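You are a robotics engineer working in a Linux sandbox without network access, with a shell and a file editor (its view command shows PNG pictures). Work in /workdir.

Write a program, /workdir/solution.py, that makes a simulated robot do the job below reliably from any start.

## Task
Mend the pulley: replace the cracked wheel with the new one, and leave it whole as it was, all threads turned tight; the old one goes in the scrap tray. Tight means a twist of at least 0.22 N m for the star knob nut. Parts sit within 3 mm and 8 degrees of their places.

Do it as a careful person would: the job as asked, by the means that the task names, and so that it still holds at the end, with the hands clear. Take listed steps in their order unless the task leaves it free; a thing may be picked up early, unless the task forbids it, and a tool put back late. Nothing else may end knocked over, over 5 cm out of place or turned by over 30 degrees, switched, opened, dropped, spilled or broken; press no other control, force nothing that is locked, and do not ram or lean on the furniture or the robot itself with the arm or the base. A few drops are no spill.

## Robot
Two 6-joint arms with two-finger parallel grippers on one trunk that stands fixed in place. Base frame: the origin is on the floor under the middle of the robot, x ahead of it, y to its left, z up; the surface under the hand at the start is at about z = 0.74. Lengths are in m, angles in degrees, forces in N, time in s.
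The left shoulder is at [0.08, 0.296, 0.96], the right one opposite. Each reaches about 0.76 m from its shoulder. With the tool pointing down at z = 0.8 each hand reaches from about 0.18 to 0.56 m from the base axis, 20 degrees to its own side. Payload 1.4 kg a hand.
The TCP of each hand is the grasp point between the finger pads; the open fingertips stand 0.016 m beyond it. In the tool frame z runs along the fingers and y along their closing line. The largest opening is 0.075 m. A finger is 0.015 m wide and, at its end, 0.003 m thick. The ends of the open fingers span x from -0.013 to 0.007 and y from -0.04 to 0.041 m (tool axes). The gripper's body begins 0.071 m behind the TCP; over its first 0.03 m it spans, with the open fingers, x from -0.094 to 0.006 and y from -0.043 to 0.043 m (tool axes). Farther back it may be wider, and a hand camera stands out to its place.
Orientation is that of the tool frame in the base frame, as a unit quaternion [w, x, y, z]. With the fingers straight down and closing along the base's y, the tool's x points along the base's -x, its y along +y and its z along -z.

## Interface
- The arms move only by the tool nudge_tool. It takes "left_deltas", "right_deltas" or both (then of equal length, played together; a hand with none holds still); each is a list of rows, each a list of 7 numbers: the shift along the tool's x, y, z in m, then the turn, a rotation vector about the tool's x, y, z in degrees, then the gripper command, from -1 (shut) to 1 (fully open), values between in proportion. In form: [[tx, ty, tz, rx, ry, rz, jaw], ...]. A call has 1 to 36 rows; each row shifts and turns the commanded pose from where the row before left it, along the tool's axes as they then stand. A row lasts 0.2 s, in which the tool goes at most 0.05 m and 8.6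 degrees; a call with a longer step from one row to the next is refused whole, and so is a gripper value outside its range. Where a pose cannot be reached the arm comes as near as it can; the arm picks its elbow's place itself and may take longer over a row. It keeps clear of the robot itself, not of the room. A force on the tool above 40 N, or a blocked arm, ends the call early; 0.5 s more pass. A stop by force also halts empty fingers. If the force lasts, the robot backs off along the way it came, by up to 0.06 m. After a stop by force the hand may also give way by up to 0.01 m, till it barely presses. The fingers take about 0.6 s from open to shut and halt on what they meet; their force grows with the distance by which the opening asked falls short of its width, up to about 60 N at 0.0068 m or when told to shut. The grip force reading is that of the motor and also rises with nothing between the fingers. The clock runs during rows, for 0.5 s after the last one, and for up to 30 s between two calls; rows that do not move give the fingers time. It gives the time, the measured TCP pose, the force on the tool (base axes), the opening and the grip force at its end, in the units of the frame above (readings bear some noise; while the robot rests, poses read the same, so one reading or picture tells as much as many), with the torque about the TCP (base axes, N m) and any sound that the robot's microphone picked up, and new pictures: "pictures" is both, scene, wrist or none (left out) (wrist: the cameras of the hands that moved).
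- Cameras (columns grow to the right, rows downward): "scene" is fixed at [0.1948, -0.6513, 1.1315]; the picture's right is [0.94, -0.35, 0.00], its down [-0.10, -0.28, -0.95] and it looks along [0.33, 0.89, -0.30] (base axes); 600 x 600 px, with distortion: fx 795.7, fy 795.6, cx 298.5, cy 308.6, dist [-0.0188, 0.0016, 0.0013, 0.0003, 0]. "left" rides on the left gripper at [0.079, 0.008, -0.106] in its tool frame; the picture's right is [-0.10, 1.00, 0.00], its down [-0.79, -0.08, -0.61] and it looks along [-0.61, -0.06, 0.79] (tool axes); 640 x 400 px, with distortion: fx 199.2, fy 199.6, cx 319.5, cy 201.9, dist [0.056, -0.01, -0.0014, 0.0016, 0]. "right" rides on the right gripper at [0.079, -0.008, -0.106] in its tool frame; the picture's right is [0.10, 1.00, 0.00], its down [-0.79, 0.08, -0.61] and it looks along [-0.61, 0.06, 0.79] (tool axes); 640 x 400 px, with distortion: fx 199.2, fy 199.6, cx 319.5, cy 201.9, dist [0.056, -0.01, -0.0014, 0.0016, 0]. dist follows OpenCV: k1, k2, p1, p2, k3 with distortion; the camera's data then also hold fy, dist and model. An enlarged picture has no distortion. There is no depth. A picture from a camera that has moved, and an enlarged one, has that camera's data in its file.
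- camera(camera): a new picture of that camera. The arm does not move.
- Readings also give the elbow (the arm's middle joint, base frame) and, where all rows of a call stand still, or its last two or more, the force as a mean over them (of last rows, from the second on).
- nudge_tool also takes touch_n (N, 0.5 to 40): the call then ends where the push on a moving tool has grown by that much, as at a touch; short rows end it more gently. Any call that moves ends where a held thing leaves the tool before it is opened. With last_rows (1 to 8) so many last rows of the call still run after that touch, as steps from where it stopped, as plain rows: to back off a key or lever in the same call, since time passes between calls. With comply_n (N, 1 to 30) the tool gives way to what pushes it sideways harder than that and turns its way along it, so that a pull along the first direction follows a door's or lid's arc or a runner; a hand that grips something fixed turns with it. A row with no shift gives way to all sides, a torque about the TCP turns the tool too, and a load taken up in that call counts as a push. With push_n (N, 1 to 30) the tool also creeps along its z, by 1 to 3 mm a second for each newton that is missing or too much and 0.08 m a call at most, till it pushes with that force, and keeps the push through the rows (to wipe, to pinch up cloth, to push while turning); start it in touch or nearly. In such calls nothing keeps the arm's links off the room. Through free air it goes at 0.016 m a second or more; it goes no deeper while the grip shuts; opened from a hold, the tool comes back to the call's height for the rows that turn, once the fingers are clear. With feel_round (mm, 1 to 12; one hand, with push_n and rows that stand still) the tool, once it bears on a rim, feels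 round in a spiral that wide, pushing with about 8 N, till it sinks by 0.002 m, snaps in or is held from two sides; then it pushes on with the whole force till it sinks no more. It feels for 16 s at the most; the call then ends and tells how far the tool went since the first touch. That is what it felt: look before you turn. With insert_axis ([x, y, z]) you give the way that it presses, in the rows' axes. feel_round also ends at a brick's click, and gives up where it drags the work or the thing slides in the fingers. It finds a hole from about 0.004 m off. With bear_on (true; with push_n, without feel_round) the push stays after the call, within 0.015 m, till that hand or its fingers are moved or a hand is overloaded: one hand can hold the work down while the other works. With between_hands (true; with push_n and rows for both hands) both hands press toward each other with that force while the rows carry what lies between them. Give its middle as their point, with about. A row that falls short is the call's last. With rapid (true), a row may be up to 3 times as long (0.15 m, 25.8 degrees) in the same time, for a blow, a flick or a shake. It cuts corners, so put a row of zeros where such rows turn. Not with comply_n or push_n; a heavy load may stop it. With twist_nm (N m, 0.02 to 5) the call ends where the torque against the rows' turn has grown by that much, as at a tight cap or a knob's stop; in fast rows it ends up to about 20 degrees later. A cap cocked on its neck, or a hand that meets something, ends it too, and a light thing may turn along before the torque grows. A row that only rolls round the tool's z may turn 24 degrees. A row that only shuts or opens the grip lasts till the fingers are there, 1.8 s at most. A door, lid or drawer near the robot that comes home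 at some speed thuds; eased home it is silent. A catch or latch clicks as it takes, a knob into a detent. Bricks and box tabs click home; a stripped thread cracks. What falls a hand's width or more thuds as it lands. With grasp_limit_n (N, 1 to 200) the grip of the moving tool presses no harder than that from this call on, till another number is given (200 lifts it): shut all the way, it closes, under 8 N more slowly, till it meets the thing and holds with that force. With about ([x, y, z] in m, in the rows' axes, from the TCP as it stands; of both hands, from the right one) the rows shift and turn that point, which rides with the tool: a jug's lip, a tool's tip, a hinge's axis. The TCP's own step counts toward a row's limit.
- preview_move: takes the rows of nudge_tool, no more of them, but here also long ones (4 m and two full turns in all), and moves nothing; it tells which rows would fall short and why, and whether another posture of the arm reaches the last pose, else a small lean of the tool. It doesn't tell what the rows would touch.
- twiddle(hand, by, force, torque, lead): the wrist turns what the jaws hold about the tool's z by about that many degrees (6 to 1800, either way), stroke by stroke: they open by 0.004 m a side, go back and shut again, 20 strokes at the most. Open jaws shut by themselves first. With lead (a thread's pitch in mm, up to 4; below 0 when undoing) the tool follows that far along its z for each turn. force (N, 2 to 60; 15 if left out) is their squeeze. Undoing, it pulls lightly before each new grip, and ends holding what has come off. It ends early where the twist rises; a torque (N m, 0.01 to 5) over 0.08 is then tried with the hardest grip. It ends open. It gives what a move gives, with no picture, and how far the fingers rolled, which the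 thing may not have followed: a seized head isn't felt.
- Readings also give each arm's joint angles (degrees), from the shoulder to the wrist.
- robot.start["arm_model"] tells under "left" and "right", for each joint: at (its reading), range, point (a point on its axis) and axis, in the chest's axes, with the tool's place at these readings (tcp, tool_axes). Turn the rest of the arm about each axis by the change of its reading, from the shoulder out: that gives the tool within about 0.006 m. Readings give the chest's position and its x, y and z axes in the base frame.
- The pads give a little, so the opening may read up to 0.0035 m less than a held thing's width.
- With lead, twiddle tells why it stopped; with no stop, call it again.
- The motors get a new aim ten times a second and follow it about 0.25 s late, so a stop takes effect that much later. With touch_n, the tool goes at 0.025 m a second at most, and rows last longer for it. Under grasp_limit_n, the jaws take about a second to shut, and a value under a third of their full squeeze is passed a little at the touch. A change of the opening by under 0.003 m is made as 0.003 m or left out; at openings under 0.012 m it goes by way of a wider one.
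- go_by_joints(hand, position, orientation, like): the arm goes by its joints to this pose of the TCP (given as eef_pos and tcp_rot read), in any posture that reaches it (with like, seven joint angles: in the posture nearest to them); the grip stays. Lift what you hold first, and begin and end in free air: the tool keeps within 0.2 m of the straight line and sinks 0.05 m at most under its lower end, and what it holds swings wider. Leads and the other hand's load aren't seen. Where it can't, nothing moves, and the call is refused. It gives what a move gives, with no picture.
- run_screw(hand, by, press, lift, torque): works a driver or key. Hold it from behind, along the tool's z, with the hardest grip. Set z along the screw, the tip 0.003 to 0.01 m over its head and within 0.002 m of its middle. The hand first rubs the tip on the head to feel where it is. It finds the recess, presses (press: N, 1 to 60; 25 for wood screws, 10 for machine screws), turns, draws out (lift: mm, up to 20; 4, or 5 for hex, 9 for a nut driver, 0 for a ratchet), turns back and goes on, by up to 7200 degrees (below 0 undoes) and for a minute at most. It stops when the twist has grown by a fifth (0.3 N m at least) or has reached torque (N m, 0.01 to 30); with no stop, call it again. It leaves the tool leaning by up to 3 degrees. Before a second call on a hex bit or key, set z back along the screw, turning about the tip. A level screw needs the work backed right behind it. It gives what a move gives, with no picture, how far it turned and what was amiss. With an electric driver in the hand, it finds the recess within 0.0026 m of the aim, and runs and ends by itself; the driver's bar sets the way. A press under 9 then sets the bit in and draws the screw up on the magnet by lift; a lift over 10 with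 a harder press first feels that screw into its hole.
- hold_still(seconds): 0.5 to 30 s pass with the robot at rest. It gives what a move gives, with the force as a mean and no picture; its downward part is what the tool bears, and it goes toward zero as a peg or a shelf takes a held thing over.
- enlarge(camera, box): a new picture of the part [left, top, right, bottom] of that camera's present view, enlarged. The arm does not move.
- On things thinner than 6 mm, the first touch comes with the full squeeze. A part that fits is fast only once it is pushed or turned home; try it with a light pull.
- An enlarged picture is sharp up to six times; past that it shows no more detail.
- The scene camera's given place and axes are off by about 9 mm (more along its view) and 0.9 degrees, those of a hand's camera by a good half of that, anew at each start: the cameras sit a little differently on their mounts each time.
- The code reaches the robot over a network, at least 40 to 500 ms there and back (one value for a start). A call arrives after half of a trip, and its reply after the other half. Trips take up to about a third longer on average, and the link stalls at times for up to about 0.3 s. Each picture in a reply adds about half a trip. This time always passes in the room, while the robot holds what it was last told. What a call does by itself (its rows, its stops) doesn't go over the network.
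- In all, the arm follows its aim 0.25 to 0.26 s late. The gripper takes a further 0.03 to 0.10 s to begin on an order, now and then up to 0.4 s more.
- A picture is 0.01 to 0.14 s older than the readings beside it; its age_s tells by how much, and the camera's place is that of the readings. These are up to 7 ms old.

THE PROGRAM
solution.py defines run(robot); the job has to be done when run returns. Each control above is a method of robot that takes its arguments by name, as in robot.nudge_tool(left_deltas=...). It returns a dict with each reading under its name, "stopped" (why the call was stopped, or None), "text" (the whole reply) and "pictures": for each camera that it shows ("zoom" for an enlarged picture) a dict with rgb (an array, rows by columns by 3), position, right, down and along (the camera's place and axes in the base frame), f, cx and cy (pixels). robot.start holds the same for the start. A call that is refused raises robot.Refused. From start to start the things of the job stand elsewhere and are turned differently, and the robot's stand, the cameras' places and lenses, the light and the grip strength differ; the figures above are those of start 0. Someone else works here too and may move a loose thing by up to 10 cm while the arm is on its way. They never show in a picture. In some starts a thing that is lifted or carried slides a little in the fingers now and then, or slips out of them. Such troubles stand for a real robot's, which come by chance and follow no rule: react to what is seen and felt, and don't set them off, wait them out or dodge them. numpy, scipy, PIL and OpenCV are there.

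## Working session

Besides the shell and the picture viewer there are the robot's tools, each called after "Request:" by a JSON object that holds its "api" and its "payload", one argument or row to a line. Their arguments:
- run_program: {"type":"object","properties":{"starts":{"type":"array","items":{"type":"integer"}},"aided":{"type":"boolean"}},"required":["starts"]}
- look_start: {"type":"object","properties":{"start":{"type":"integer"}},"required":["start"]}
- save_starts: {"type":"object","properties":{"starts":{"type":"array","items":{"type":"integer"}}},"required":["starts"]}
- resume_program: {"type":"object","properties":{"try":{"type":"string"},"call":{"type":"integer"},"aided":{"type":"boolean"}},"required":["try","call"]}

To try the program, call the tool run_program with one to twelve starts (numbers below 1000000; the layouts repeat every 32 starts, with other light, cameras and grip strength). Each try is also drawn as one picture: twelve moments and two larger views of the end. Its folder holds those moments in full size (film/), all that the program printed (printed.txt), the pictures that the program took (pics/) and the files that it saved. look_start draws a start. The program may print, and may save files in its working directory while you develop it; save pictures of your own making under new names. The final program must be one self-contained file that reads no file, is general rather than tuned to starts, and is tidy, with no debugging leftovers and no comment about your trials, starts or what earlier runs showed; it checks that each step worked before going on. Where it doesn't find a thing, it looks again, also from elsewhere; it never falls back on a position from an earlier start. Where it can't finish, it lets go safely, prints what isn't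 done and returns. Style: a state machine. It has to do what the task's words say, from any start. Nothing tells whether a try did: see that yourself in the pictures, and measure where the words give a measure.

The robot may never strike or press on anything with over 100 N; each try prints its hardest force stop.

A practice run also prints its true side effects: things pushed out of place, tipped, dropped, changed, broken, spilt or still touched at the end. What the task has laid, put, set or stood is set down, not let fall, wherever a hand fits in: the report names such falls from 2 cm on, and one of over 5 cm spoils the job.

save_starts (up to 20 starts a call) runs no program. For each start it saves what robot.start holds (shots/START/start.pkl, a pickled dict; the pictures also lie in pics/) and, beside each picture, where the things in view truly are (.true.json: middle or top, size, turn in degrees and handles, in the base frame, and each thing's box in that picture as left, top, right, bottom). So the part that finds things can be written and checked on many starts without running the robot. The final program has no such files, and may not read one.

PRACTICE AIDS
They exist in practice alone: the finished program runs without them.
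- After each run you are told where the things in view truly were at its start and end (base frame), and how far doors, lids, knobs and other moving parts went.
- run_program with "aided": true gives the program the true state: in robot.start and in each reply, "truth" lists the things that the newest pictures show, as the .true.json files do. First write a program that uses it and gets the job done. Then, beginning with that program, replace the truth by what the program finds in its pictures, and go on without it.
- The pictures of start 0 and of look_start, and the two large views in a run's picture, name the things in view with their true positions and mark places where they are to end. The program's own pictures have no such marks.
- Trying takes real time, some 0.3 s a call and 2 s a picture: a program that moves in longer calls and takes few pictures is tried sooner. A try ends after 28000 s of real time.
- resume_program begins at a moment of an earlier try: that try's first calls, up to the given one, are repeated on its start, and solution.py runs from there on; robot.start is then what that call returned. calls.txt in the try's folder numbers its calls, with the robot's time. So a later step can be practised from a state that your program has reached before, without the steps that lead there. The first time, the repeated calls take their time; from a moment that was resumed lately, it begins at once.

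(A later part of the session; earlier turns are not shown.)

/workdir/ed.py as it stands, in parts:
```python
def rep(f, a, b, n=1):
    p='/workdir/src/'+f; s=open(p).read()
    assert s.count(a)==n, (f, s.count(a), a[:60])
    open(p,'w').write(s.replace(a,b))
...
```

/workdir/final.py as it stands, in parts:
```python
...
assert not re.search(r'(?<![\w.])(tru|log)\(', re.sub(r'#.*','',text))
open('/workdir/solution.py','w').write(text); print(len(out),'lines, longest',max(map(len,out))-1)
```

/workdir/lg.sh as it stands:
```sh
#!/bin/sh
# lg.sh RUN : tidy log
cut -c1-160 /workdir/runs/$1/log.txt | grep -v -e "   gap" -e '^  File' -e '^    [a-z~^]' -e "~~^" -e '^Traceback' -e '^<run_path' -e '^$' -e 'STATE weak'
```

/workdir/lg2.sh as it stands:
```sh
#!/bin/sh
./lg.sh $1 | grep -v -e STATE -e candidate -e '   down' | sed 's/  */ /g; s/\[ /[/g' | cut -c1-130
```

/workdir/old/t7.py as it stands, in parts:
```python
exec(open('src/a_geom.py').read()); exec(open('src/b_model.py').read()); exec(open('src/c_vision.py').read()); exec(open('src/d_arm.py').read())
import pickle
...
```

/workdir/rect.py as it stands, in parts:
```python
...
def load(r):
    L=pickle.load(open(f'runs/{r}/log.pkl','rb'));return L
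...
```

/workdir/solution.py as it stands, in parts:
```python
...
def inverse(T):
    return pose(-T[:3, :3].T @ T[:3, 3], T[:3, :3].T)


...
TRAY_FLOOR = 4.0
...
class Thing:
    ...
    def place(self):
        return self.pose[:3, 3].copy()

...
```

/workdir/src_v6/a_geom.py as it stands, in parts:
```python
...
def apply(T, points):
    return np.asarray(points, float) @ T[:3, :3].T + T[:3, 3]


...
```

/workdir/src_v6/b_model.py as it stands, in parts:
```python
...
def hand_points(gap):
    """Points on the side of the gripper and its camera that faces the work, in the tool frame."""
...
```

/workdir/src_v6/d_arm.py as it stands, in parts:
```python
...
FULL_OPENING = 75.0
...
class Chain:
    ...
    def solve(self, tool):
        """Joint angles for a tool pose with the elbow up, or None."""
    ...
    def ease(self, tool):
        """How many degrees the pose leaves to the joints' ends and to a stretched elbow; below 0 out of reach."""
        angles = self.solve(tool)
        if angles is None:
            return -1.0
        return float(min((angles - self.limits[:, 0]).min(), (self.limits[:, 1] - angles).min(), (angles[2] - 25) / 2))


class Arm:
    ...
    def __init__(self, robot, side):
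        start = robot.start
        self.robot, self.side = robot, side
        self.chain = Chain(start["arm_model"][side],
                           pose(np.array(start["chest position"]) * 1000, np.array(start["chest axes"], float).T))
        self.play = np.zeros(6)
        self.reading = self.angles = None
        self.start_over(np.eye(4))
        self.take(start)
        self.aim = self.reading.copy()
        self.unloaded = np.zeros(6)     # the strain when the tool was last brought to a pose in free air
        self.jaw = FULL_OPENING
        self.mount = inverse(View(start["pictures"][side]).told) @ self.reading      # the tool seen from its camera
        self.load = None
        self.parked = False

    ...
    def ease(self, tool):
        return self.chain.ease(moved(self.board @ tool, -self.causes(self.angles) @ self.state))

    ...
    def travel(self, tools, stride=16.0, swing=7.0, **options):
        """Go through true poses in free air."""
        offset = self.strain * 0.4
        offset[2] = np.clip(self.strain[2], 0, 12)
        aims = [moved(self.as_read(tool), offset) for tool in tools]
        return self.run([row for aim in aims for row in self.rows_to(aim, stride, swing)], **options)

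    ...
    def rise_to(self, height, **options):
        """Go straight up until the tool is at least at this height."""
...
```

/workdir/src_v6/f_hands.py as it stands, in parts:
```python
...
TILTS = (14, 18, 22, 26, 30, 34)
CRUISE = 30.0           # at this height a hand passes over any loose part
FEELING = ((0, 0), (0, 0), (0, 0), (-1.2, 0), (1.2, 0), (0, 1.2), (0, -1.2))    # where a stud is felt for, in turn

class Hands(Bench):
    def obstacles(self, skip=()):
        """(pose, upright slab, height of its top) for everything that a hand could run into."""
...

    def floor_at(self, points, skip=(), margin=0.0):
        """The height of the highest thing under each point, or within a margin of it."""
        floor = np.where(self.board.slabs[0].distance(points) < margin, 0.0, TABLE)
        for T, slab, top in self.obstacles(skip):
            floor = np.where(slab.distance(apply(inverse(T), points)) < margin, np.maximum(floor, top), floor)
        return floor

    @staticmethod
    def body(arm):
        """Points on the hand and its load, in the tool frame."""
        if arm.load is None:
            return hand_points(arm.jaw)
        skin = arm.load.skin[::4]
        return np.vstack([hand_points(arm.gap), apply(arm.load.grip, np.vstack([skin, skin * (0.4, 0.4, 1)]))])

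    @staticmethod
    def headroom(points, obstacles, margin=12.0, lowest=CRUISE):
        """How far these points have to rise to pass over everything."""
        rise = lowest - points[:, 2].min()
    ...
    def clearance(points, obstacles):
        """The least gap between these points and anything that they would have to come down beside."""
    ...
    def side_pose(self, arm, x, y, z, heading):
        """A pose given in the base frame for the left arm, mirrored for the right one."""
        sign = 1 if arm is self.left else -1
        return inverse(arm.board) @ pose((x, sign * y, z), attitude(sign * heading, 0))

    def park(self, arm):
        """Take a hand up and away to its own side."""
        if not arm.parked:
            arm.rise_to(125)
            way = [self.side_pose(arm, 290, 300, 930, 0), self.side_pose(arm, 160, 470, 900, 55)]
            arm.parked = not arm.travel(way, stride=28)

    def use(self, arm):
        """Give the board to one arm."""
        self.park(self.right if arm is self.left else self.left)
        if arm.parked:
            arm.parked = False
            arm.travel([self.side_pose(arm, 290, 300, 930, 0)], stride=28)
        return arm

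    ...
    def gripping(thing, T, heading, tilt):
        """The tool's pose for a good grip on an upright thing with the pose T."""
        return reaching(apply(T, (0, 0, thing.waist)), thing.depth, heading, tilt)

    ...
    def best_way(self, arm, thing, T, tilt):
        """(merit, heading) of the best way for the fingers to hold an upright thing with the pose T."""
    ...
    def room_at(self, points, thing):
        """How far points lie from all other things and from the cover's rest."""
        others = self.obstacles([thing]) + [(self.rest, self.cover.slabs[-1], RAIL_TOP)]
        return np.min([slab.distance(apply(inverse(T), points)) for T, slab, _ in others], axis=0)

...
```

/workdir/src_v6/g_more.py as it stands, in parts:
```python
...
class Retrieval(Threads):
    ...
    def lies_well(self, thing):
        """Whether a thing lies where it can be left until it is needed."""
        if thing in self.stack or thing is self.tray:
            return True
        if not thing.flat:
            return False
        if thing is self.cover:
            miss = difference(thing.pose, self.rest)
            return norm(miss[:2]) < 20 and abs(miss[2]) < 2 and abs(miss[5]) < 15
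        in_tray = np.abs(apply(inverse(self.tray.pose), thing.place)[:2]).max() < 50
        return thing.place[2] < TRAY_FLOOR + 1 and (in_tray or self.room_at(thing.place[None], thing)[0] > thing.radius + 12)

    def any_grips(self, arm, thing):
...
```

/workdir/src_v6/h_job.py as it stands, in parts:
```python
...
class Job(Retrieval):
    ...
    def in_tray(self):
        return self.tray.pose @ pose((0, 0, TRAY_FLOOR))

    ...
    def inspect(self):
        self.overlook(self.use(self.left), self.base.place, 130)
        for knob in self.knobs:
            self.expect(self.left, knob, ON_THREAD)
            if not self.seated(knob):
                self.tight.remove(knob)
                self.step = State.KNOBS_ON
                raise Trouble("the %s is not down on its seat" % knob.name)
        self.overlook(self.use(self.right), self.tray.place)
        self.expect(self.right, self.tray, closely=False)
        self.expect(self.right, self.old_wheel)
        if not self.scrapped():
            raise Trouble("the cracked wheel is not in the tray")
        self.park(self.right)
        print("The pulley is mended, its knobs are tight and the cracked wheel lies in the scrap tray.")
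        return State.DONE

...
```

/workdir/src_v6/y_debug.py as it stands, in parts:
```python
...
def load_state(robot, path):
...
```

Request:
{"api": "run_program", "payload": {
  "starts": [0,2,3,5,13,28,33,34,35,36,37,38],
  "aided": true
}}

```text
start 0: the program ran to its end; ended at 164 s after 65 calls; force stops 0; side effects: none; picture: runs/033_start0/film.png
truly, at the start (base frame, m): small black wheel middle [0.505, 0.134, 0.768], turned -90.0 degrees; new wheel middle [0.485, 0.005, 0.759], turned -90.0 degrees; pulley block cover middle [0.505, 0.17, 0.793], turned -90.0 degrees; thick washer middle [0.505, 0.206, 0.798], turned -90.0 degrees; brass spacer middle [0.505, 0.134, 0.784], turned -90.0 degrees; thick washer middle [0.505, 0.134, 0.798], turned -90.0 degrees; star knob nut middle [0.505, 0.206, 0.81], turned -90.0 degrees; star knob nut middle [0.505, 0.134, 0.81], turned -90.0 degrees; cracked wheel middle [0.505, 0.206, 0.768], turned -90.0 degrees; scrap top [0.515, -0.12, 0.753], turned -90.0 degrees; pulley block base middle [0.505, 0.17, 0.778], turned -90.0 degrees; pulley project board middle [0.55, 0.17, 0.749], turned -90.0 degrees; scrap tray middle [0.515, -0.12, 0.761], turned -90.0 degrees
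truly, at the end (base frame, m): new wheel middle [0.485, 0.005, 0.759], turned -90.0 degrees; pulley block cover middle [0.505, 0.17, 0.793], turned -90.0 degrees; thick washer middle [0.505, 0.206, 0.798], turned -90.0 degrees; thick washer middle [0.505, 0.134, 0.798], turned -90.0 degrees; star knob nut middle [0.505, 0.206, 0.811], turned 151.0 degrees; star knob nut middle [0.505, 0.134, 0.81], turned -90.0 degrees; cracked wheel middle [0.505, 0.206, 0.768], turned -90.0 degrees
KNOBS_OFF: injected 0
KNOBS_OFF: injected 1
Not done: unscrew the knobs; take off the washers, the cover and the spacer; put the cracked wheel in the scrap tray; put on the new wheel, the spacer, the cover and the washers; screw the knobs on tight; check the result.

start 2: the program ran to its end; ended at 1624 s after 829 calls; force stops 0; side effects: none; picture: runs/033_start2/film.png
truly, at the start (base frame, m): small black wheel middle [0.505, 0.084, 0.768], turned -90.0 degrees; new wheel middle [0.48, -0.062, 0.759], turned 132.0 degrees; pulley block cover middle [0.505, 0.12, 0.793], turned -90.0 degrees; thick washer middle [0.505, 0.156, 0.798], turned -90.0 degrees; thick washer middle [0.505, 0.084, 0.798], turned -90.0 degrees; star knob nut middle [0.505, 0.156, 0.81], turned -90.0 degrees; star knob nut middle [0.505, 0.084, 0.81], turned -90.0 degrees; cracked wheel middle [0.505, 0.156, 0.768], turned -90.0 degrees; scrap top [0.515, -0.17, 0.753], turned -90.0 degrees; pulley block base middle [0.505, 0.12, 0.778], turned -90.0 degrees; scrap tray middle [0.515, -0.17, 0.761], turned -90.0 degrees; pulley project board middle [0.55, 0.12, 0.749], turned -90.0 degrees
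truly, at the end (base frame, m): small black wheel middle [0.505, 0.085, 0.768], turned -90.0 degrees; new wheel middle [0.505, 0.157, 0.768], turned 141.0 degrees; pulley block cover middle [0.504, 0.121, 0.793], turned -90.0 degrees; thick washer middle [0.505, 0.156, 0.798], turned -118.0 degrees; thick washer middle [0.504, 0.085, 0.798], turned -105.0 degrees; star knob nut middle [0.505, 0.156, 0.81], turned 1.0 degrees; star knob nut middle [0.505, 0.084, 0.81], turned -2.0 degrees; cracked wheel middle [0.513, -0.17, 0.763], turned -88.0 degrees; scrap top [0.515, -0.17, 0.753], turned -90.0 degrees
STRIP: injected 0
REBUILD: the cover slipped out of the fingers
The pulley is mended, its knobs are tight and the cracked wheel lies in the scrap tray.

start 3: the program ran to its end; ended at 1946 s after 889 calls; force stops 0; side effects: none; picture: runs/033_start3/film.png
truly, at the start (base frame, m): small black wheel middle [0.505, 0.034, 0.768], turned -90.0 degrees; new wheel middle [0.485, -0.095, 0.759], turned -90.0 degrees; pulley block cover middle [0.505, 0.07, 0.793], turned -90.0 degrees; thick washer middle [0.505, 0.106, 0.798], turned -90.0 degrees; thick washer middle [0.505, 0.034, 0.798], turned -90.0 degrees; star knob nut middle [0.505, 0.106, 0.81], turned -90.0 degrees; star knob nut middle [0.505, 0.034, 0.81], turned -90.0 degrees; cracked wheel middle [0.505, 0.106, 0.768], turned -90.0 degrees; scrap top [0.515, -0.22, 0.753], turned -90.0 degrees; pulley block base middle [0.505, 0.07, 0.778], turned -90.0 degrees; scrap tray middle [0.515, -0.22, 0.761], turned -90.0 degrees; pulley project board middle [0.55, 0.07, 0.749], turned -90.0 degrees
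truly, at the end (base frame, m): small black wheel middle [0.505, 0.033, 0.768], turned -91.0 degrees; new wheel middle [0.505, 0.106, 0.768], turned -70.0 degrees; pulley block cover middle [0.506, 0.069, 0.793], turned -90.0 degrees; thick washer middle [0.506, 0.105, 0.798], turned -96.0 degrees; thick washer middle [0.505, 0.034, 0.798], turned -100.0 degrees; star knob nut middle [0.506, 0.105, 0.81], turned -17.0 degrees; star knob nut middle [0.505, 0.033, 0.81], turned -12.0 degrees; cracked wheel middle [0.516, -0.22, 0.763], turned -104.0 degrees; scrap top [0.515, -0.22, 0.753], turned -90.0 degrees; scrap tray middle [0.515, -0.22, 0.761], turned -90.0 degrees
STRIP: injected 0
REBUILD: injected 1
The pulley is mended, its knobs are tight and the cracked wheel lies in the scrap tray.

start 5: the program ran to its end; ended at 1867 s after 902 calls; force stops 0; side effects: none; picture: runs/033_start5/film.png
truly, at the start (base frame, m): small black wheel middle [0.505, 0.084, 0.768], turned -90.0 degrees; new wheel middle [0.475, -0.032, 0.759], turned 178.0 degrees; pulley block cover middle [0.505, 0.12, 0.793], turned -90.0 degrees; thick washer middle [0.505, 0.156, 0.798], turned -90.0 degrees; thick washer middle [0.505, 0.084, 0.798], turned -90.0 degrees; star knob nut middle [0.505, 0.156, 0.81], turned -90.0 degrees; star knob nut middle [0.505, 0.084, 0.81], turned -90.0 degrees; cracked wheel middle [0.505, 0.156, 0.768], turned -90.0 degrees; scrap top [0.515, -0.17, 0.753], turned -90.0 degrees; pulley block base middle [0.505, 0.12, 0.778], turned -90.0 degrees; pulley project board middle [0.55, 0.12, 0.749], turned -90.0 degrees; scrap tray middle [0.515, -0.17, 0.761], turned -90.0 degrees
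truly, at the end (base frame, m): small black wheel middle [0.504, 0.083, 0.768], turned -91.0 degrees; new wheel middle [0.505, 0.156, 0.768], turned -176.0 degrees; pulley block cover middle [0.505, 0.119, 0.793], turned -91.0 degrees; thick washer middle [0.505, 0.155, 0.798], turned -93.0 degrees; thick washer middle [0.504, 0.083, 0.798], turned -100.0 degrees; star knob nut middle [0.506, 0.155, 0.81], turned 3.0 degrees; star knob nut middle [0.505, 0.083, 0.81], turned -3.0 degrees; cracked wheel middle [0.517, -0.171, 0.763], turned -89.0 degrees; scrap top [0.516, -0.171, 0.753], turned -90.0 degrees
STRIP: the knob 1 is not where it should be
SCRAP: injected 1
The pulley is mended, its knobs are tight and the cracked wheel lies in the scrap tray.

start 13: the program ran to its end; ended at 1614 s after 818 calls; force stops 0; side effects: none; picture: runs/033_start13/film.png
truly, at the start (base frame, m): small black wheel middle [0.505, 0.084, 0.768], turned -90.0 degrees; new wheel middle [0.494, -0.061, 0.759], turned 61.0 degrees; pulley block cover middle [0.505, 0.12, 0.793], turned -90.0 degrees; thick washer middle [0.505, 0.156, 0.798], turned -90.0 degrees; brass spacer middle [0.505, 0.084, 0.784], turned -90.0 degrees; thick washer middle [0.505, 0.084, 0.798], turned -90.0 degrees; star knob nut middle [0.505, 0.156, 0.81], turned -90.0 degrees; star knob nut middle [0.505, 0.084, 0.81], turned -90.0 degrees; cracked wheel middle [0.505, 0.156, 0.768], turned -90.0 degrees; scrap top [0.515, -0.17, 0.753], turned -90.0 degrees; scrap tray middle [0.515, -0.17, 0.761], turned -90.0 degrees; pulley block base middle [0.505, 0.12, 0.778], turned -90.0 degrees; pulley project board middle [0.55, 0.12, 0.749], turned -90.0 degrees
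truly, at the end (base frame, m): small black wheel middle [0.505, 0.083, 0.768], turned -93.0 degrees; new wheel middle [0.506, 0.155, 0.768], turned 68.0 degrees; pulley block cover middle [0.506, 0.12, 0.793], turned -90.0 degrees; thick washer middle [0.506, 0.155, 0.798], turned -94.0 degrees; thick washer middle [0.506, 0.084, 0.798], turned -112.0 degrees; star knob nut middle [0.506, 0.156, 0.81], turned 2.0 degrees; star knob nut middle [0.505, 0.084, 0.81], turned -6.0 degrees; cracked wheel middle [0.515, -0.172, 0.763], turned -89.0 degrees; scrap top [0.515, -0.17, 0.753], turned -90.0 degrees
The pulley is mended, its knobs are tight and the cracked wheel lies in the scrap tray.

start 28: the program ran to its end; ended at 1562 s after 815 calls; force stops 0; side effects: none; picture: runs/033_start28/film.png
truly, at the start (base frame, m): small black wheel middle [0.505, 0.134, 0.768], turned -90.0 degrees; new wheel middle [0.478, 0.049, 0.759], turned -173.0 degrees; pulley block cover middle [0.505, 0.17, 0.793], turned -90.0 degrees; thick washer middle [0.505, 0.206, 0.798], turned -90.0 degrees; brass spacer middle [0.505, 0.134, 0.784], turned -90.0 degrees; thick washer middle [0.505, 0.134, 0.798], turned -90.0 degrees; star knob nut middle [0.505, 0.206, 0.81], turned -90.0 degrees; star knob nut middle [0.505, 0.134, 0.81], turned -90.0 degrees; cracked wheel middle [0.505, 0.206, 0.768], turned -90.0 degrees; scrap top [0.515, -0.12, 0.753], turned -90.0 degrees; pulley block base middle [0.505, 0.17, 0.778], turned -90.0 degrees; scrap tray middle [0.515, -0.12, 0.761], turned -90.0 degrees; pulley project board middle [0.55, 0.17, 0.749], turned -90.0 degrees
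truly, at the end (base frame, m): small black wheel middle [0.505, 0.134, 0.768], turned -91.0 degrees; new wheel middle [0.505, 0.206, 0.768], turned -154.0 degrees; pulley block cover middle [0.505, 0.171, 0.793], turned -91.0 degrees; thick washer middle [0.506, 0.207, 0.798], turned -84.0 degrees; thick washer middle [0.504, 0.135, 0.798], turned -92.0 degrees; star knob nut middle [0.506, 0.206, 0.81], turned 9.0 degrees; star knob nut middle [0.505, 0.134, 0.81], turned 4.0 degrees; cracked wheel middle [0.513, -0.119, 0.763], turned -75.0 degrees; scrap top [0.511, -0.117, 0.753], turned -90.0 degrees
The pulley is mended, its knobs are tight and the cracked wheel lies in the scrap tray.

start 33: the program ran to its end; ended at 1690 s after 841 calls; force stops 0; side effects: none; picture: runs/033_start33/film.png
truly, at the start (base frame, m): small black wheel middle [0.555, 0.134, 0.768], turned -90.0 degrees; new wheel middle [0.535, 0.005, 0.759], turned -90.0 degrees; pulley block cover middle [0.555, 0.17, 0.793], turned -90.0 degrees; thick washer middle [0.555, 0.206, 0.798], turned -90.0 degrees; thick washer middle [0.555, 0.134, 0.798], turned -90.0 degrees; star knob nut middle [0.555, 0.206, 0.81], turned -90.0 degrees; star knob nut middle [0.555, 0.134, 0.81], turned -90.0 degrees; cracked wheel middle [0.555, 0.206, 0.768], turned -90.0 degrees; scrap top [0.565, -0.12, 0.753], turned -90.0 degrees; pulley block base middle [0.555, 0.17, 0.778], turned -90.0 degrees; scrap tray middle [0.565, -0.12, 0.761], turned -90.0 degrees; pulley project board middle [0.6, 0.17, 0.749], turned -90.0 degrees
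truly, at the end (base frame, m): small black wheel middle [0.554, 0.134, 0.768], turned -91.0 degrees; new wheel middle [0.555, 0.205, 0.768], turned -84.0 degrees; pulley block cover middle [0.556, 0.169, 0.793], turned -91.0 degrees; thick washer middle [0.556, 0.205, 0.798], turned -83.0 degrees; thick washer middle [0.555, 0.133, 0.798], turned -94.0 degrees; star knob nut middle [0.556, 0.205, 0.81], turned -126.0 degrees; star knob nut middle [0.555, 0.133, 0.81], turned 3.0 degrees; cracked wheel middle [0.565, -0.122, 0.763], turned -76.0 degrees; scrap top [0.565, -0.12, 0.753], turned -90.0 degrees
REBUILD: the cover slipped out of the fingers
The pulley is mended, its knobs are tight and the cracked wheel lies in the scrap tray.

start 34: the program ran to its end; ended at 1498 s after 778 calls; force stops 0; side effects: none; picture: runs/033_start34/film.png
truly, at the start (base frame, m): small black wheel middle [0.505, 0.084, 0.768], turned -90.0 degrees; new wheel middle [0.48, -0.062, 0.759], turned 132.0 degrees; pulley block cover middle [0.505, 0.12, 0.793], turned -90.0 degrees; thick washer middle [0.505, 0.156, 0.798], turned -90.0 degrees; thick washer middle [0.505, 0.084, 0.798], turned -90.0 degrees; star knob nut middle [0.505, 0.156, 0.81], turned -90.0 degrees; star knob nut middle [0.505, 0.084, 0.81], turned -90.0 degrees; cracked wheel middle [0.505, 0.156, 0.768], turned -90.0 degrees; scrap top [0.515, -0.17, 0.753], turned -90.0 degrees; pulley block base middle [0.505, 0.12, 0.778], turned -90.0 degrees; scrap tray middle [0.515, -0.17, 0.761], turned -90.0 degrees; pulley project board middle [0.55, 0.12, 0.749], turned -90.0 degrees
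truly, at the end (base frame, m): small black wheel middle [0.505, 0.085, 0.768], turned -90.0 degrees; new wheel middle [0.506, 0.157, 0.768], turned 140.0 degrees; pulley block cover middle [0.506, 0.12, 0.793], turned -91.0 degrees; thick washer middle [0.506, 0.156, 0.798], turned -93.0 degrees; thick washer middle [0.505, 0.084, 0.798], turned -103.0 degrees; star knob nut middle [0.506, 0.156, 0.81], turned 5.0 degrees; star knob nut middle [0.505, 0.084, 0.81], turned -27.0 degrees; cracked wheel middle [0.516, -0.172, 0.763], turned -85.0 degrees; scrap top [0.516, -0.171, 0.753], turned -90.0 degrees
The pulley is mended, its knobs are tight and the cracked wheel lies in the scrap tray.

start 35: the program ran to its end; ended at 1683 s after 769 calls; force stops 0; side effects: none; picture: runs/033_start35/film.png
truly, at the start (base frame, m): small black wheel middle [0.505, 0.034, 0.768], turned -90.0 degrees; new wheel middle [0.485, -0.095, 0.759], turned -90.0 degrees; pulley block cover middle [0.505, 0.07, 0.793], turned -90.0 degrees; thick washer middle [0.505, 0.106, 0.798], turned -90.0 degrees; thick washer middle [0.505, 0.034, 0.798], turned -90.0 degrees; star knob nut middle [0.505, 0.106, 0.81], turned -90.0 degrees; star knob nut middle [0.505, 0.034, 0.81], turned -90.0 degrees; cracked wheel middle [0.505, 0.106, 0.768], turned -90.0 degrees; scrap top [0.515, -0.22, 0.753], turned -90.0 degrees; pulley block base middle [0.505, 0.07, 0.778], turned -90.0 degrees; scrap tray middle [0.515, -0.22, 0.761], turned -90.0 degrees; pulley project board middle [0.55, 0.07, 0.749], turned -90.0 degrees
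truly, at the end (base frame, m): small black wheel middle [0.504, 0.034, 0.768], turned -94.0 degrees; new wheel middle [0.505, 0.106, 0.768], turned -73.0 degrees; pulley block cover middle [0.505, 0.071, 0.793], turned -90.0 degrees; thick washer middle [0.505, 0.106, 0.798], turned -99.0 degrees; thick washer middle [0.504, 0.034, 0.798], turned -90.0 degrees; star knob nut middle [0.505, 0.106, 0.81], turned -2.0 degrees; star knob nut middle [0.505, 0.034, 0.81], turned -8.0 degrees; cracked wheel middle [0.516, -0.22, 0.763], turned -112.0 degrees; scrap top [0.515, -0.22, 0.753], turned -90.0 degrees; scrap tray middle [0.515, -0.22, 0.761], turned -90.0 degrees
The pulley is mended, its knobs are tight and the cracked wheel lies in the scrap tray.

start 36: the program ran to its end; ended at 1846 s after 825 calls; force stops 0; side effects: none; picture: runs/033_start36/film.png
truly, at the start (base frame, m): small black wheel middle [0.505, 0.084, 0.768], turned -90.0 degrees; new wheel middle [0.485, -0.045, 0.759], turned -90.0 degrees; pulley block cover middle [0.505, 0.12, 0.793], turned -90.0 degrees; thick washer middle [0.505, 0.156, 0.798], turned -90.0 degrees; thick washer middle [0.505, 0.084, 0.798], turned -90.0 degrees; star knob nut middle [0.505, 0.156, 0.81], turned -90.0 degrees; star knob nut middle [0.505, 0.084, 0.81], turned -90.0 degrees; cracked wheel middle [0.505, 0.156, 0.768], turned -90.0 degrees; scrap top [0.515, -0.17, 0.753], turned -90.0 degrees; pulley block base middle [0.505, 0.12, 0.778], turned -90.0 degrees; scrap tray middle [0.515, -0.17, 0.761], turned -90.0 degrees; pulley project board middle [0.55, 0.12, 0.749], turned -90.0 degrees
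truly, at the end (base frame, m): small black wheel middle [0.504, 0.085, 0.768], turned -91.0 degrees; new wheel middle [0.505, 0.157, 0.768], turned -86.0 degrees; pulley block cover middle [0.505, 0.121, 0.793], turned -91.0 degrees; thick washer middle [0.505, 0.156, 0.798], turned -89.0 degrees; thick washer middle [0.504, 0.084, 0.798], turned -98.0 degrees; star knob nut middle [0.505, 0.156, 0.81], turned 5.0 degrees; star knob nut middle [0.505, 0.084, 0.81], turned 0.0 degrees; cracked wheel middle [0.517, -0.169, 0.763], turned -114.0 degrees; scrap top [0.515, -0.17, 0.753], turned -90.0 degrees
STRIP: the cover slipped out of the fingers
The pulley is mended, its knobs are tight and the cracked wheel lies in the scrap tray.

start 37: the program ran to its end; ended at 1655 s after 845 calls; force stops 0; side effects: none; picture: runs/033_start37/film.png
truly, at the start (base frame, m): small black wheel middle [0.505, 0.084, 0.768], turned -90.0 degrees; new wheel middle [0.475, -0.032, 0.759], turned 178.0 degrees; pulley block cover middle [0.505, 0.12, 0.793], turned -90.0 degrees; thick washer middle [0.505, 0.156, 0.798], turned -90.0 degrees; thick washer middle [0.505, 0.084, 0.798], turned -90.0 degrees; star knob nut middle [0.505, 0.156, 0.81], turned -90.0 degrees; star knob nut middle [0.505, 0.084, 0.81], turned -90.0 degrees; cracked wheel middle [0.505, 0.156, 0.768], turned -90.0 degrees; scrap top [0.515, -0.17, 0.753], turned -90.0 degrees; scrap tray middle [0.515, -0.17, 0.761], turned -90.0 degrees; pulley block base middle [0.505, 0.12, 0.778], turned -90.0 degrees; pulley project board middle [0.55, 0.12, 0.749], turned -90.0 degrees
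truly, at the end (base frame, m): small black wheel middle [0.505, 0.084, 0.768], turned -91.0 degrees; new wheel middle [0.506, 0.155, 0.768], turned -170.0 degrees; pulley block cover middle [0.506, 0.119, 0.793], turned -91.0 degrees; thick washer middle [0.506, 0.155, 0.798], turned -92.0 degrees; thick washer middle [0.505, 0.083, 0.798], turned -100.0 degrees; star knob nut middle [0.506, 0.155, 0.81], turned 3.0 degrees; star knob nut middle [0.505, 0.083, 0.81], turned 0.0 degrees; cracked wheel middle [0.514, -0.169, 0.763], turned -97.0 degrees; scrap top [0.513, -0.167, 0.753], turned -91.0 degrees
REBUILD: the new wheel slipped out of the fingers
The pulley is mended, its knobs are tight and the cracked wheel lies in the scrap tray.

start 38: the program ran to its end; ended at 1591 s after 805 calls; force stops 0; side effects: none; picture: runs/033_start38/film.png
truly, at the start (base frame, m): small black wheel middle [0.505, 0.084, 0.768], turned -90.0 degrees; new wheel middle [0.491, -0.016, 0.759], turned 55.0 degrees; pulley block cover middle [0.505, 0.12, 0.793], turned -90.0 degrees; thick washer middle [0.505, 0.156, 0.798], turned -90.0 degrees; thick washer middle [0.505, 0.084, 0.798], turned -90.0 degrees; star knob nut middle [0.505, 0.156, 0.81], turned -90.0 degrees; star knob nut middle [0.505, 0.084, 0.81], turned -90.0 degrees; cracked wheel middle [0.505, 0.156, 0.768], turned -90.0 degrees; scrap top [0.515, -0.17, 0.753], turned -90.0 degrees; scrap tray middle [0.515, -0.17, 0.761], turned -90.0 degrees; pulley block base middle [0.505, 0.12, 0.778], turned -90.0 degrees; pulley project board middle [0.55, 0.12, 0.749], turned -90.0 degrees
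truly, at the end (base frame, m): small black wheel middle [0.504, 0.084, 0.768], turned -93.0 degrees; new wheel middle [0.505, 0.157, 0.768], turned 58.0 degrees; pulley block cover middle [0.504, 0.121, 0.793], turned -91.0 degrees; thick washer middle [0.505, 0.157, 0.798], turned -92.0 degrees; thick washer middle [0.504, 0.084, 0.798], turned -104.0 degrees; star knob nut middle [0.505, 0.156, 0.81], turned 4.0 degrees; star knob nut middle [0.505, 0.084, 0.81], turned -16.0 degrees; cracked wheel middle [0.516, -0.17, 0.763], turned -98.0 degrees; scrap top [0.515, -0.17, 0.753], turned -90.0 degrees
REBUILD: the spacer 1 is not where it should be
The pulley is mended, its knobs are tight and the cracked wheel lies in the scrap tray.
```

```bash
cd /workdir; for d in runs/033_*; do echo "${d##*_}: $(grep -h -e 'twist' -e '^pick knob' $d/log.txt | awk '/twist/{printf "%s ", $2; i=$4} /pick/{printf "(idle %s) | ", i} END{print "(idle " i ")"}' | sed 's/0\././g')"; done | cut -c1-330; grep -h "   block" runs/033_*/log.txt | awk '{print $4}' | sort -n | awk '{a[NR]=$1} END{print a[1],a[int(NR/2)],a[NR-2],a[NR-1],a[NR]}'; ./lg.sh 033_start28 | sed 's/  */ /g; s/\[ /[/g' | awk '/== SCRAP/{f=1} /== REBUILD/{f=0} f' | tail -22 | cut -c1-130
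```

```text
start0: (idle )
start13: (idle ) | .03 .15 .22 .20 .26 .29 .32 .36 .44 .45 .47 (idle .10) | .08 .09 .21 .21 .22 .29 .30 .38 .37 .44 .46 (idle .09)
start2: (idle ) | .15 .18 .25 .23 .18 .27 .28 .33 .41 .42 .45 (idle .07) | .16 .20 .27 .27 .32 .39 .41 .41 .47 (idle .05)
start28: (idle ) | .17 .22 .25 .30 .27 .28 .34 .41 .43 .40 .52 (idle .03) | .16 .23 .27 .27 .32 .36 .38 .43 .49 (idle .06)
start3: (idle ) | .13 .19 .18 .23 .26 .30 .35 .39 .47 .51 (idle .07) | .11 .09 .16 .18 .32 .24 .25 .34 .37 .44 .40 .44 (idle .06)
start33: (idle ) | .14 .17 .22 .22 .28 .30 .34 .41 .43 .45 (idle .09) | .14 .08 .19 .21 .26 .28 .34 .45 .41 .46 (idle .07)
start34: (idle ) | .09 .22 .26 .28 .27 .32 .35 .39 .41 .46 (idle .08) | .15 .24 .24 .25 .37 .34 .40 .43 .47 (idle .05)
start35: (idle ) | .10 .20 .24 .24 .28 .33 .35 .40 .45 .48 (idle .07) | .13 .11 .19 .25 .33 .29 .36 .43 .43 .46 (idle .08)
start36: (idle ) | .09 .18 .26 .25 .28 .34 .39 .39 .42 .49 (idle .04) | .07 .14 .26 .33 .33 .40 .42 .47 (idle .04)
start37: (idle ) | .12 .18 .23 .21 .26 .32 .31 .39 .41 .46 (idle .07) | .14 .23 .27 .31 .39 .38 .47 .45 (idle .06)
start38: (idle ) | .14 .26 .34 .30 .32 .33 .39 .41 .47 (idle .06) | .14 .18 .27 .31 .35 .36 .39 .44 .47 (idle .07)
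start5: (idle ) | (idle ) | .11 .22 .21 .33 .34 .29 .36 .43 .45 .49 (idle .06) | .14 .28 .23 .20 .29 .36 .34 .40 .45 .49 (idle .08)
-0.98 -0.47 0.29 0.47 0.56
 at [0.18 0.06 -1.23 -0.33 0.06 -0.16] F [0.9 0.1 -0.2]
 gripped 0.87 [-0.15 0.02 -0.1 0.09 0.42 0. ]
 sight spacer 1 0.98 53 [-78.21 -10.46 -0. ] lean 0.0 TRUE [-78. -11. 0.] t0
 sight knob 1 0.86 157 [-70.17 100.37 0.01] lean 0.0 TRUE [-70. 100. -0.5] t0
 sight knob 2 0.92 128 [-81.58 41.41 -0. ] lean 0.0 TRUE [-82. 41. -0.5] t0
 load 0.76 268 [-170.95 35.33 35.06] change [-0.11 -0.02 -0.13 0.18 0.11 -0. ] TRUE [-172. 35. 36.] t0
 down [-168.63 41.42 -8.22] F [-1. 0.7 0.3] strain [1.36 7.42 -0.76]
 down [-168.2 41.22 -8.94] F [-1.2 0.3 4.8] strain [0.14 6.94 -2.96]
 sight cracked wheel 0.74 291 [-168.63 40.62 -9.01] lean 0.0 TRUE [-169. 40. -9.] t0
pick cracked wheel right merit 9.0 heading 63 tilt 26
 sight cracked wheel 0.70 287 [-169.25 39.87 -8.99] lean 0.0 TRUE [-169. 40. -9.] t0
 sight spacer 1 0.94 77 [-78.57 -11.32 -0.01] lean 0.0 TRUE [-78. -11. 0.] t0
 sight cracked wheel 0.81 568 [-168.96 40.16 -8.99] lean 0.1 TRUE [-169. 40. -9.] t0
 at [-0.63 -0.62 -0.02 -0.31 -0.11 0.15] F [-1.4 -4. 2.3]
 gripped 0.84 [0.78 1.67 0.05 0.1 -0.32 0. ]
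 sight scrap tray 0.77 150 [8.55 -290.92 -0.05] lean 0.1 TRUE [10. -290. -0.5] t0
 load 0.69 269 [7.8 -291.91 31.78] change [0.05 -0.18 -0.22 -0.05 0.22 0. ] TRUE [9. -292. 32.] t1
 sight scrap tray 0.83 71 [8.25 -291.13 -0.03] lean 0.1 TRUE [10. -290. -0.5] t0
 down [9.27 -291.53 5. ] F [0.2 0.3 0. ] strain [1.65 0.65 -1.69]
 down [9.48 -291.39 3.07] F [0.4 -0.4 1.1] strain [1.03 0.89 -2.79]
 down [9.68 -291.03 2.94] F [0.8 0.3 2.8] strain [0.22 0.91 -5.69]
 sight cracked wheel 0.71 285 [6.62 -289.3 3.99] lean 0.0 TRUE [8. -289. 4.] t0
```

View /workdir/runs/033_start28/film.png

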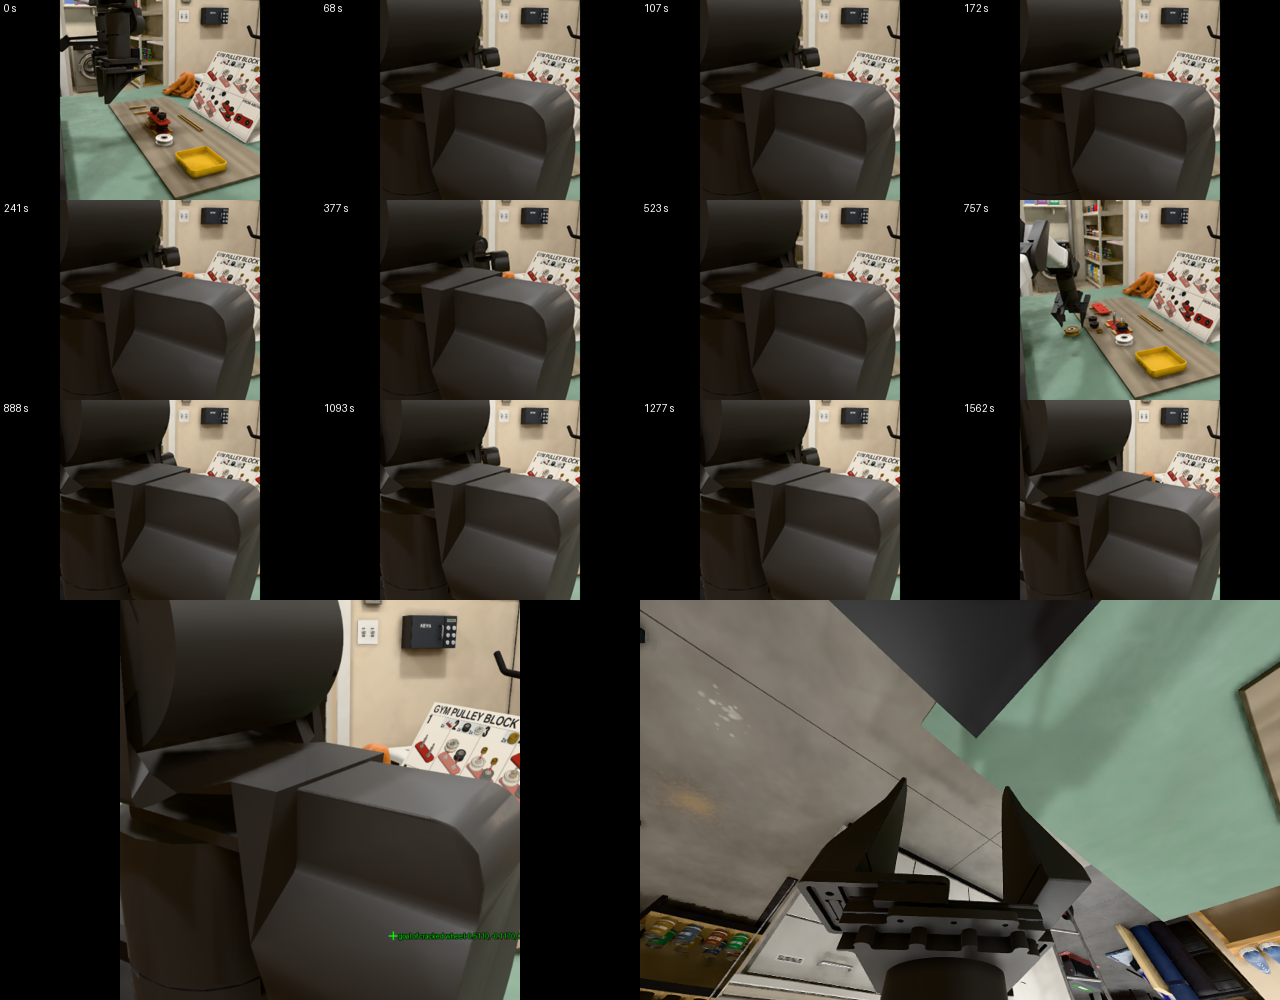

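```bash
cd /workdir; cat > /tmp/a.py <<'EOF'
exec(open('/workdir/off.py').read())
P=[pickle.load(open(f'/workdir/shots/{s}/start.pkl','rb'))['pictures']['scene']['position'] for s in range(32)]
print(np.min(P,0),np.max(P,0))
b=load_state(None,sorted(glob.glob('/workdir/runs/033_start28/st*REBUILD.pkl'))[0])
print(b.right.chain.limits.T, b.left.chain.limits.T)
for x,y,z,h in ((160,470,900,55),(110,480,900,75),(100,480,920,80),(90,470,930,85)):
    print([(round(a.ease(b.side_pose(a,x,y,z,h)),1), a.chain.solve(a.board@b.side_pose(a,x,y,z,h))) for a in (b.left,b.right)])
a=b.right; w=b.old_wheel
for tilt in TILTS:
    m,h=b.best_way(a,w,b.in_tray(),tilt); tool=b.gripping(w,b.in_tray(),h,tilt)
    print(tilt,round(m,1),round(h),[round(b.clearance(apply(tool,hand_points(g)),b.obstacles(skip=[w])),1) for g in (58,66,75)])
EOF
python3 /tmp/a.py; ./lg.sh 033_start37 | sed 's/  */ /g; s/\[ /[/g' | awk '/pick cracked wheel right/{f=1} /== REBUILD/{f=0} f' | tail -12 | cut -c1-130; for s in 28 37 33; do ./lg2.sh 033_start$s | tail -5; done; grep -h "pick cracked wheel right" runs/033_*/log.txt
```

```text
[-0.11 -0.93  1.1 ] [0.38 0.88 1.61]
[[-148.  -88.    2.  -88.    2. -118.]
 [ 173.  118.  175.   88.  178.  118.]] [[-148.  -88.    2.  -88.    2. -118.]
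 [ 173.  118.  175.   88.  178.  118.]]
[(27.6, array([-58.72,  -3.73, 126.73,  57.  ,  90.  ,  -3.71])), (29.4, array([-58.68,  -3.67, 126.68,  57.  ,  90.  ,  -3.7 ]))]
[(27.5, array([-74.59,  -6.04, 128.83,  57.22,  90.  ,   0.42])), (28.7, array([-74.54,  -5.98, 128.78,  57.21,  90.  ,   0.44]))]
[(22.6, array([-77.98,  -7.94, 125.74,  62.21,  90.  ,   2.04])), (23.7, array([-77.92,  -7.89, 125.69,  62.2 ,  90.  ,   2.06]))]
[(19.8, array([-81.03, -11.17, 126.06,  65.11,  90.  ,   3.99])), (20.7, array([-80.97, -11.11, 126.02,  65.1 ,  90.  ,   4.02]))]
14 9.8 37 [np.float64(17.1), np.float64(13.9), np.float64(10.2)]
18 9.8 37 [np.float64(16.7), np.float64(13.5), np.float64(9.9)]
22 9.7 52 [np.float64(16.7), np.float64(13.6), np.float64(10.1)]
26 9.4 52 [np.float64(16.4), np.float64(13.3), np.float64(9.7)]
30 9.1 52 [np.float64(16.1), np.float64(12.9), np.float64(9.4)]
34 8.8 52 [np.float64(15.8), np.float64(12.6), np.float64(9.1)]
 sight cracked wheel 0.82 576 [-170.95 40.11 -8.95] lean 0.1 TRUE [-171. 40. -9.] t0
 at [-0.37 0.71 -0.05 0.39 -0.18 0.06] F [-1.7 -2. 1.6]
 gripped 0.80 [-0.22 0.15 -0.06 -0.19 0.03 -0. ]
 sight scrap tray 0.85 146 [9.42 -290.45 0.05] lean 0.1 TRUE [10. -290. -0.5] t0
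 sight new wheel 0.61 297 [-30.45 -152.6 0.01] lean 0.1 TRUE [-30. -152. 0.] t0
 sight new wheel 0.71 592 [-30.24 -151.94 0.01] lean 0.1 TRUE [-30. -152. 0.] t0
 load 0.73 270 [9.54 -291. 36.12] change [0.06 -0.29 -0.26 0.05 0.37 0. ] TRUE [10. -291. 36.] t0
 sight scrap tray 0.77 71 [8.1 -290.53 -0.01] lean 0.0 TRUE [10. -290. -0.5] t0
 down [9.74 -290.31 5.25] F [0.3 -0.3 0.4] strain [-0.5 -0.16 -1.03]
 down [9.12 -290.95 4.18] F [-1.3 0.1 1.1] strain [-0.21 -0.2 -3.13]
 down [10. -291.36 3.98] F [-0.1 -0.9 2.9] strain [-0.55 -0.05 -5.93]
 sight cracked wheel 0.75 294 [8.68 -288.66 4.01] lean 0.1 TRUE [9. -289. 4.] t0
 sight knob 1 0.92 260 [0.75 36.43 50.44] lean 0.6 TRUE [1. 36. 50.5] t0
 sight knob 2 0.85 286 [-0.55 -35.46 51.03] lean 0.5 TRUE [0. -36. 50.5] t0
 sight scrap tray 0.83 104 [4.23 -288.88 -0.02] lean 0.2 TRUE [6. -287. -0.5] t0
 sight cracked wheel 0.81 592 [7.56 -288.91 4. ] lean 0.0 TRUE [8. -289. 4.] t0
END 815 calls cpu 46.506381973
 sight knob 1 0.89 262 [0.77 35.33 50.26] lean 0.6 TRUE [1. 35. 50.5] t0
 sight knob 2 0.87 286 [-0.09 -36.82 50.23] lean 0.4 TRUE [0. -37. 50.5] t0
 sight scrap tray 0.95 104 [6.56 -287.99 0. ] lean 0.2 TRUE [8. -287. -0.5] t0
 sight cracked wheel 0.82 592 [9.2 -288.47 4.02] lean 0.1 TRUE [9. -289. 4.] t0
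END 845 calls cpu 96.963982182
 sight knob 1 0.90 254 [1.01 35.16 50.1 ] lean 1.0 TRUE [1. 35. 50.5] t0
 sight knob 2 0.78 314 [0.31 -37.11 49.83] lean 0.5 TRUE [0. -37. 50.5] t0
 sight scrap tray 0.85 104 [7. -290.35 0.02] lean 0.1 TRUE [10. -290. -0.5] t0
 sight cracked wheel 0.82 586 [9.71 -291.59 4.01] lean 0.1 TRUE [10. -292. 4.] t0
END 841 calls cpu 115.429411784
pick cracked wheel right merit 9.7 heading 39 tilt 14
pick cracked wheel right merit 9.7 heading 40 tilt 14
pick cracked wheel right merit 9.0 heading 63 tilt 26
pick cracked wheel right merit 9.7 heading 57 tilt 14
pick cracked wheel right merit 9.4 heading 56 tilt 26
pick cracked wheel right merit 9.7 heading 40 tilt 14
pick cracked wheel right merit 9.7 heading 57 tilt 14
pick cracked wheel right merit 9.6 heading 60 tilt 18
pick cracked wheel right merit 9.6 heading 59 tilt 18
pick cracked wheel right merit 9.6 heading 58 tilt 18
pick cracked wheel right merit 9.3 heading 63 tilt 30
```

```bash
cd /workdir; cat > /tmp/e.py <<'EOF'
from ed import *
rep('f_hands.py','''    @staticmethod
    def opening_for(thing):
        return min(thing.width + 18, FULL_OPENING)
''','''    def within_tray(self, thing):
        return np.abs(apply(inverse(self.tray.pose), thing.place)[:2]).max() < 50

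    def opening_for(self, thing):
        """How wide the fingers open about a thing; the tray's walls leave them less room."""
        return min(thing.width + 18, 66.0 if self.within_tray(thing) else FULL_OPENING)
''')
rep('g_more.py','''        in_tray = np.abs(apply(inverse(self.tray.pose), thing.place)[:2]).max() < 50
        return thing.place[2] < TRAY_FLOOR + 1 and (in_tray or self.room_at(thing.place[None], thing)[0] > thing.radius + 12)
''','''        free = self.within_tray(thing) or self.room_at(thing.place[None], thing)[0] > thing.radius + 12
        return free and thing.place[2] < TRAY_FLOOR + 1
''')
rep('d_arm.py','''        self.aim = self.reading.copy()
        self.unloaded''','''        self.home = self.reading        # the tool's pose at the start, in the base frame
        self.aim = self.reading.copy()
        self.unloaded''')
rep('f_hands.py','''    def use(self, arm):
''','''    def go_home(self):
        """Take both hands back to where they stood at the start."""
        for arm in (self.left, self.right):
            if not arm.parked:
                arm.rise_to(125)
            arm.parked = False
            arm.travel([self.side_pose(arm, *READY)], stride=28)
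        for arm in (self.left, self.right):
            arm.travel([inverse(arm.board) @ arm.home], stride=28)

    def use(self, arm):
''')
rep('f_hands.py','''            way = [self.side_pose(arm, 290, 300, 930, 0), self.side_pose(arm, 160, 470, 900, 55)]
            arm.parked = not arm.travel(way, stride=28)''','''            arm.parked = not arm.travel([self.side_pose(arm, *READY), self.side_pose(arm, *PARKED)], stride=28)''')
rep('f_hands.py','self.side_pose(arm, 290, 300, 930, 0)','self.side_pose(arm, *READY)')
rep('f_hands.py','''FEELING = (''','''READY, PARKED = (290, 300, 930, 0), (160, 470, 900, 55)     # x, y, z and heading of the left hand in the base frame
FEELING = (''')
rep('h_job.py','''        self.park(self.right)
        print("The pulley''','''        self.go_home()
        print("The pulley''')
EOF
PYTHONPATH=. python3 /tmp/e.py; grep -n "parked" src/*.py; python3 final.py; cat > /tmp/unused.py <<'EOF'
import ast,re,collections
t=open('/workdir/solution.py').read(); tree=ast.parse(t)
names=collections.Counter(re.findall(r'[A-Za-z_]\w*',re.sub(r'""".*?"""','',re.sub(r'#.*','',t),flags=re.S)))
for n in ast.walk(tree):
    if isinstance(n,(ast.FunctionDef,ast.ClassDef)) and names[n.name]<2: print('unused def',n.name)
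    if isinstance(n,ast.FunctionDef):
        loads={x.id for x in ast.walk(n) if isinstance(x,ast.Name) and isinstance(x.ctx,ast.Load)}
        for x in ast.walk(n):
            if isinstance(x,ast.Name) and isinstance(x.ctx,ast.Store) and x.id not in loads and x.id!='_': print('unused local',n.name,x.id)
        for a in n.args.args+([n.args.kwarg] if n.args.kwarg else []):
            if a.arg not in loads: print('unused arg',n.name,a.arg)
for n in tree.body:
    if isinstance(n,ast.Assign):
        for x in ast.walk(n.targets[0]):
            if isinstance(x,ast.Name) and names[x.id]<2: print('unused const',x.id)
attrs=collections.Counter(x.attr for x in ast.walk(tree) if isinstance(x,ast.Attribute) and isinstance(x.ctx,ast.Load))
for x in ast.walk(tree):
    if isinstance(x,ast.Attribute) and isinstance(x.ctx,ast.Store) and not attrs[x.attr]: print('unused attr',x.attr)
import builtins
defined={x.id for x in ast.walk(tree) if isinstance(x,ast.Name) and isinstance(x.ctx,ast.Store)}|{x.arg for x in ast.walk(tree) if isinstance(x,ast.arg)}|{n.name for n in ast.walk(tree) if isinstance(n,(ast.FunctionDef,ast.ClassDef))}|set(dir(builtins))
print('undefined',{x.id for x in ast.walk(tree) if isinstance(x,ast.Name)}-defined)
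print('long',[(i+1,len(l)) for i,l in enumerate(t.splitlines()) if len(l)>125])
EOF
python3 /tmp/unused.py
```

```text
src/d_arm.py:119:        self.parked = False
src/f_hands.py:90:        if not arm.parked:
src/f_hands.py:92:            arm.parked = not arm.travel([self.side_pose(arm, *READY), self.side_pose(arm, *PARKED)], stride=28)
src/f_hands.py:97:            if not arm.parked:
src/f_hands.py:99:            arm.parked = False
src/f_hands.py:107:        if arm.parked:
src/f_hands.py:108:            arm.parked = False
src/h_job.py:178:        arm = self.right if self.left.parked else self.left
src/h_job.py:207:        arm = self.right if self.left.parked else self.left
src/y_debug.py:75:            a = b.right if b.left.parked else b.left
2211 lines, longest 130
unused arg calibrate self
unused def survey
unused def knobs_off
unused def strip
unused def rebuild
unused def knobs_on
unused def inspect
unused def recover
unused def give_up
undefined {'Rotation', 'collections', 'ConvexHull', 'cv2', 'trouble', 'np', 'enum', 'math', 'itertools'}
long [(1529, 126), (1700, 130)]
```

```bash
cd /workdir; awk 'length>120 && !/log\(/ {print FILENAME":"FNR": "$0}' src/[a-h]*.py
```

```text
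src/b_model.py:31:         slabs += [Slab(circle(11) + [0, y], 4.8, 9, "steel", 0.3), Slab(circle(6) + [0, y], 9, 41.5, "steel", seen=False),
src/c_vision.py:133:     """A fitted pose, its covariance, the share of edge points that were met, their number, and how well they were met."""
src/e_bench.py:40:         self.stack = [self.base, self.old_wheel, self.small_wheel, self.cover, *self.spacers, *self.washers, *self.knobs]
src/f_hands.py:178:         xs, ys = np.meshgrid(np.r_[before, np.arange(BOARD_X[0] + thing.radius + 16, 100, 10)], np.arange(-330, 331, 10))
src/g_knobs.py:37:         arm.travel([swung(tool, knob.place, back * (1 - k / count), 0) for k in range(1, count + 1)], swing=8.2, picture=True)
src/g_knobs.py:46:         stopped = arm.follow([swung(tool, axis, a, a / 360 * PITCH + lift * min(k, 2) / 2) for k, a in enumerate(turns)],
src/g_more.py:23:                 ways += [(turn([0, 0, yaw]) @ turn([0, lean, 0]) @ turn([0, 0, 30 * k * (lean < 180)]), lean not in steady)
src/g_more.py:64:         if min(skin[:, 2] - self.floor_at(skin, unseen, 3.0)) > 5 or max(self.floor_at(skin, self.things, -3.0) - skin[:, 2]) > 5:
src/g_more.py:111:         placed = [(other.pose, slab) for other in self.things if other.known and other is not thing for slab in other.slabs]
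src/g_more.py:149:         heights = {thing.seat} | ({53.0, THREAD_END, STUD_TOP} if thing in self.knobs else {max(thing.seat, COVER_SEAT)})
src/g_more.py:246:         """(merit, tool pose) of the grips across a thing's waist, however it lies; on the cover also toward its ends."""
src/g_more.py:247:         spins, offsets = ((90, -90), (0, 12, -12, 28, -28, 46, -46)) if thing is self.cover else (range(0, 360, 15), (0,))
src/g_more.py:314:             gains = np.where(np.minimum.accumulate(rooms) > rooms[0] - 2, np.minimum(rooms, 16) - rooms[0] - lengths / 10, 0)
```

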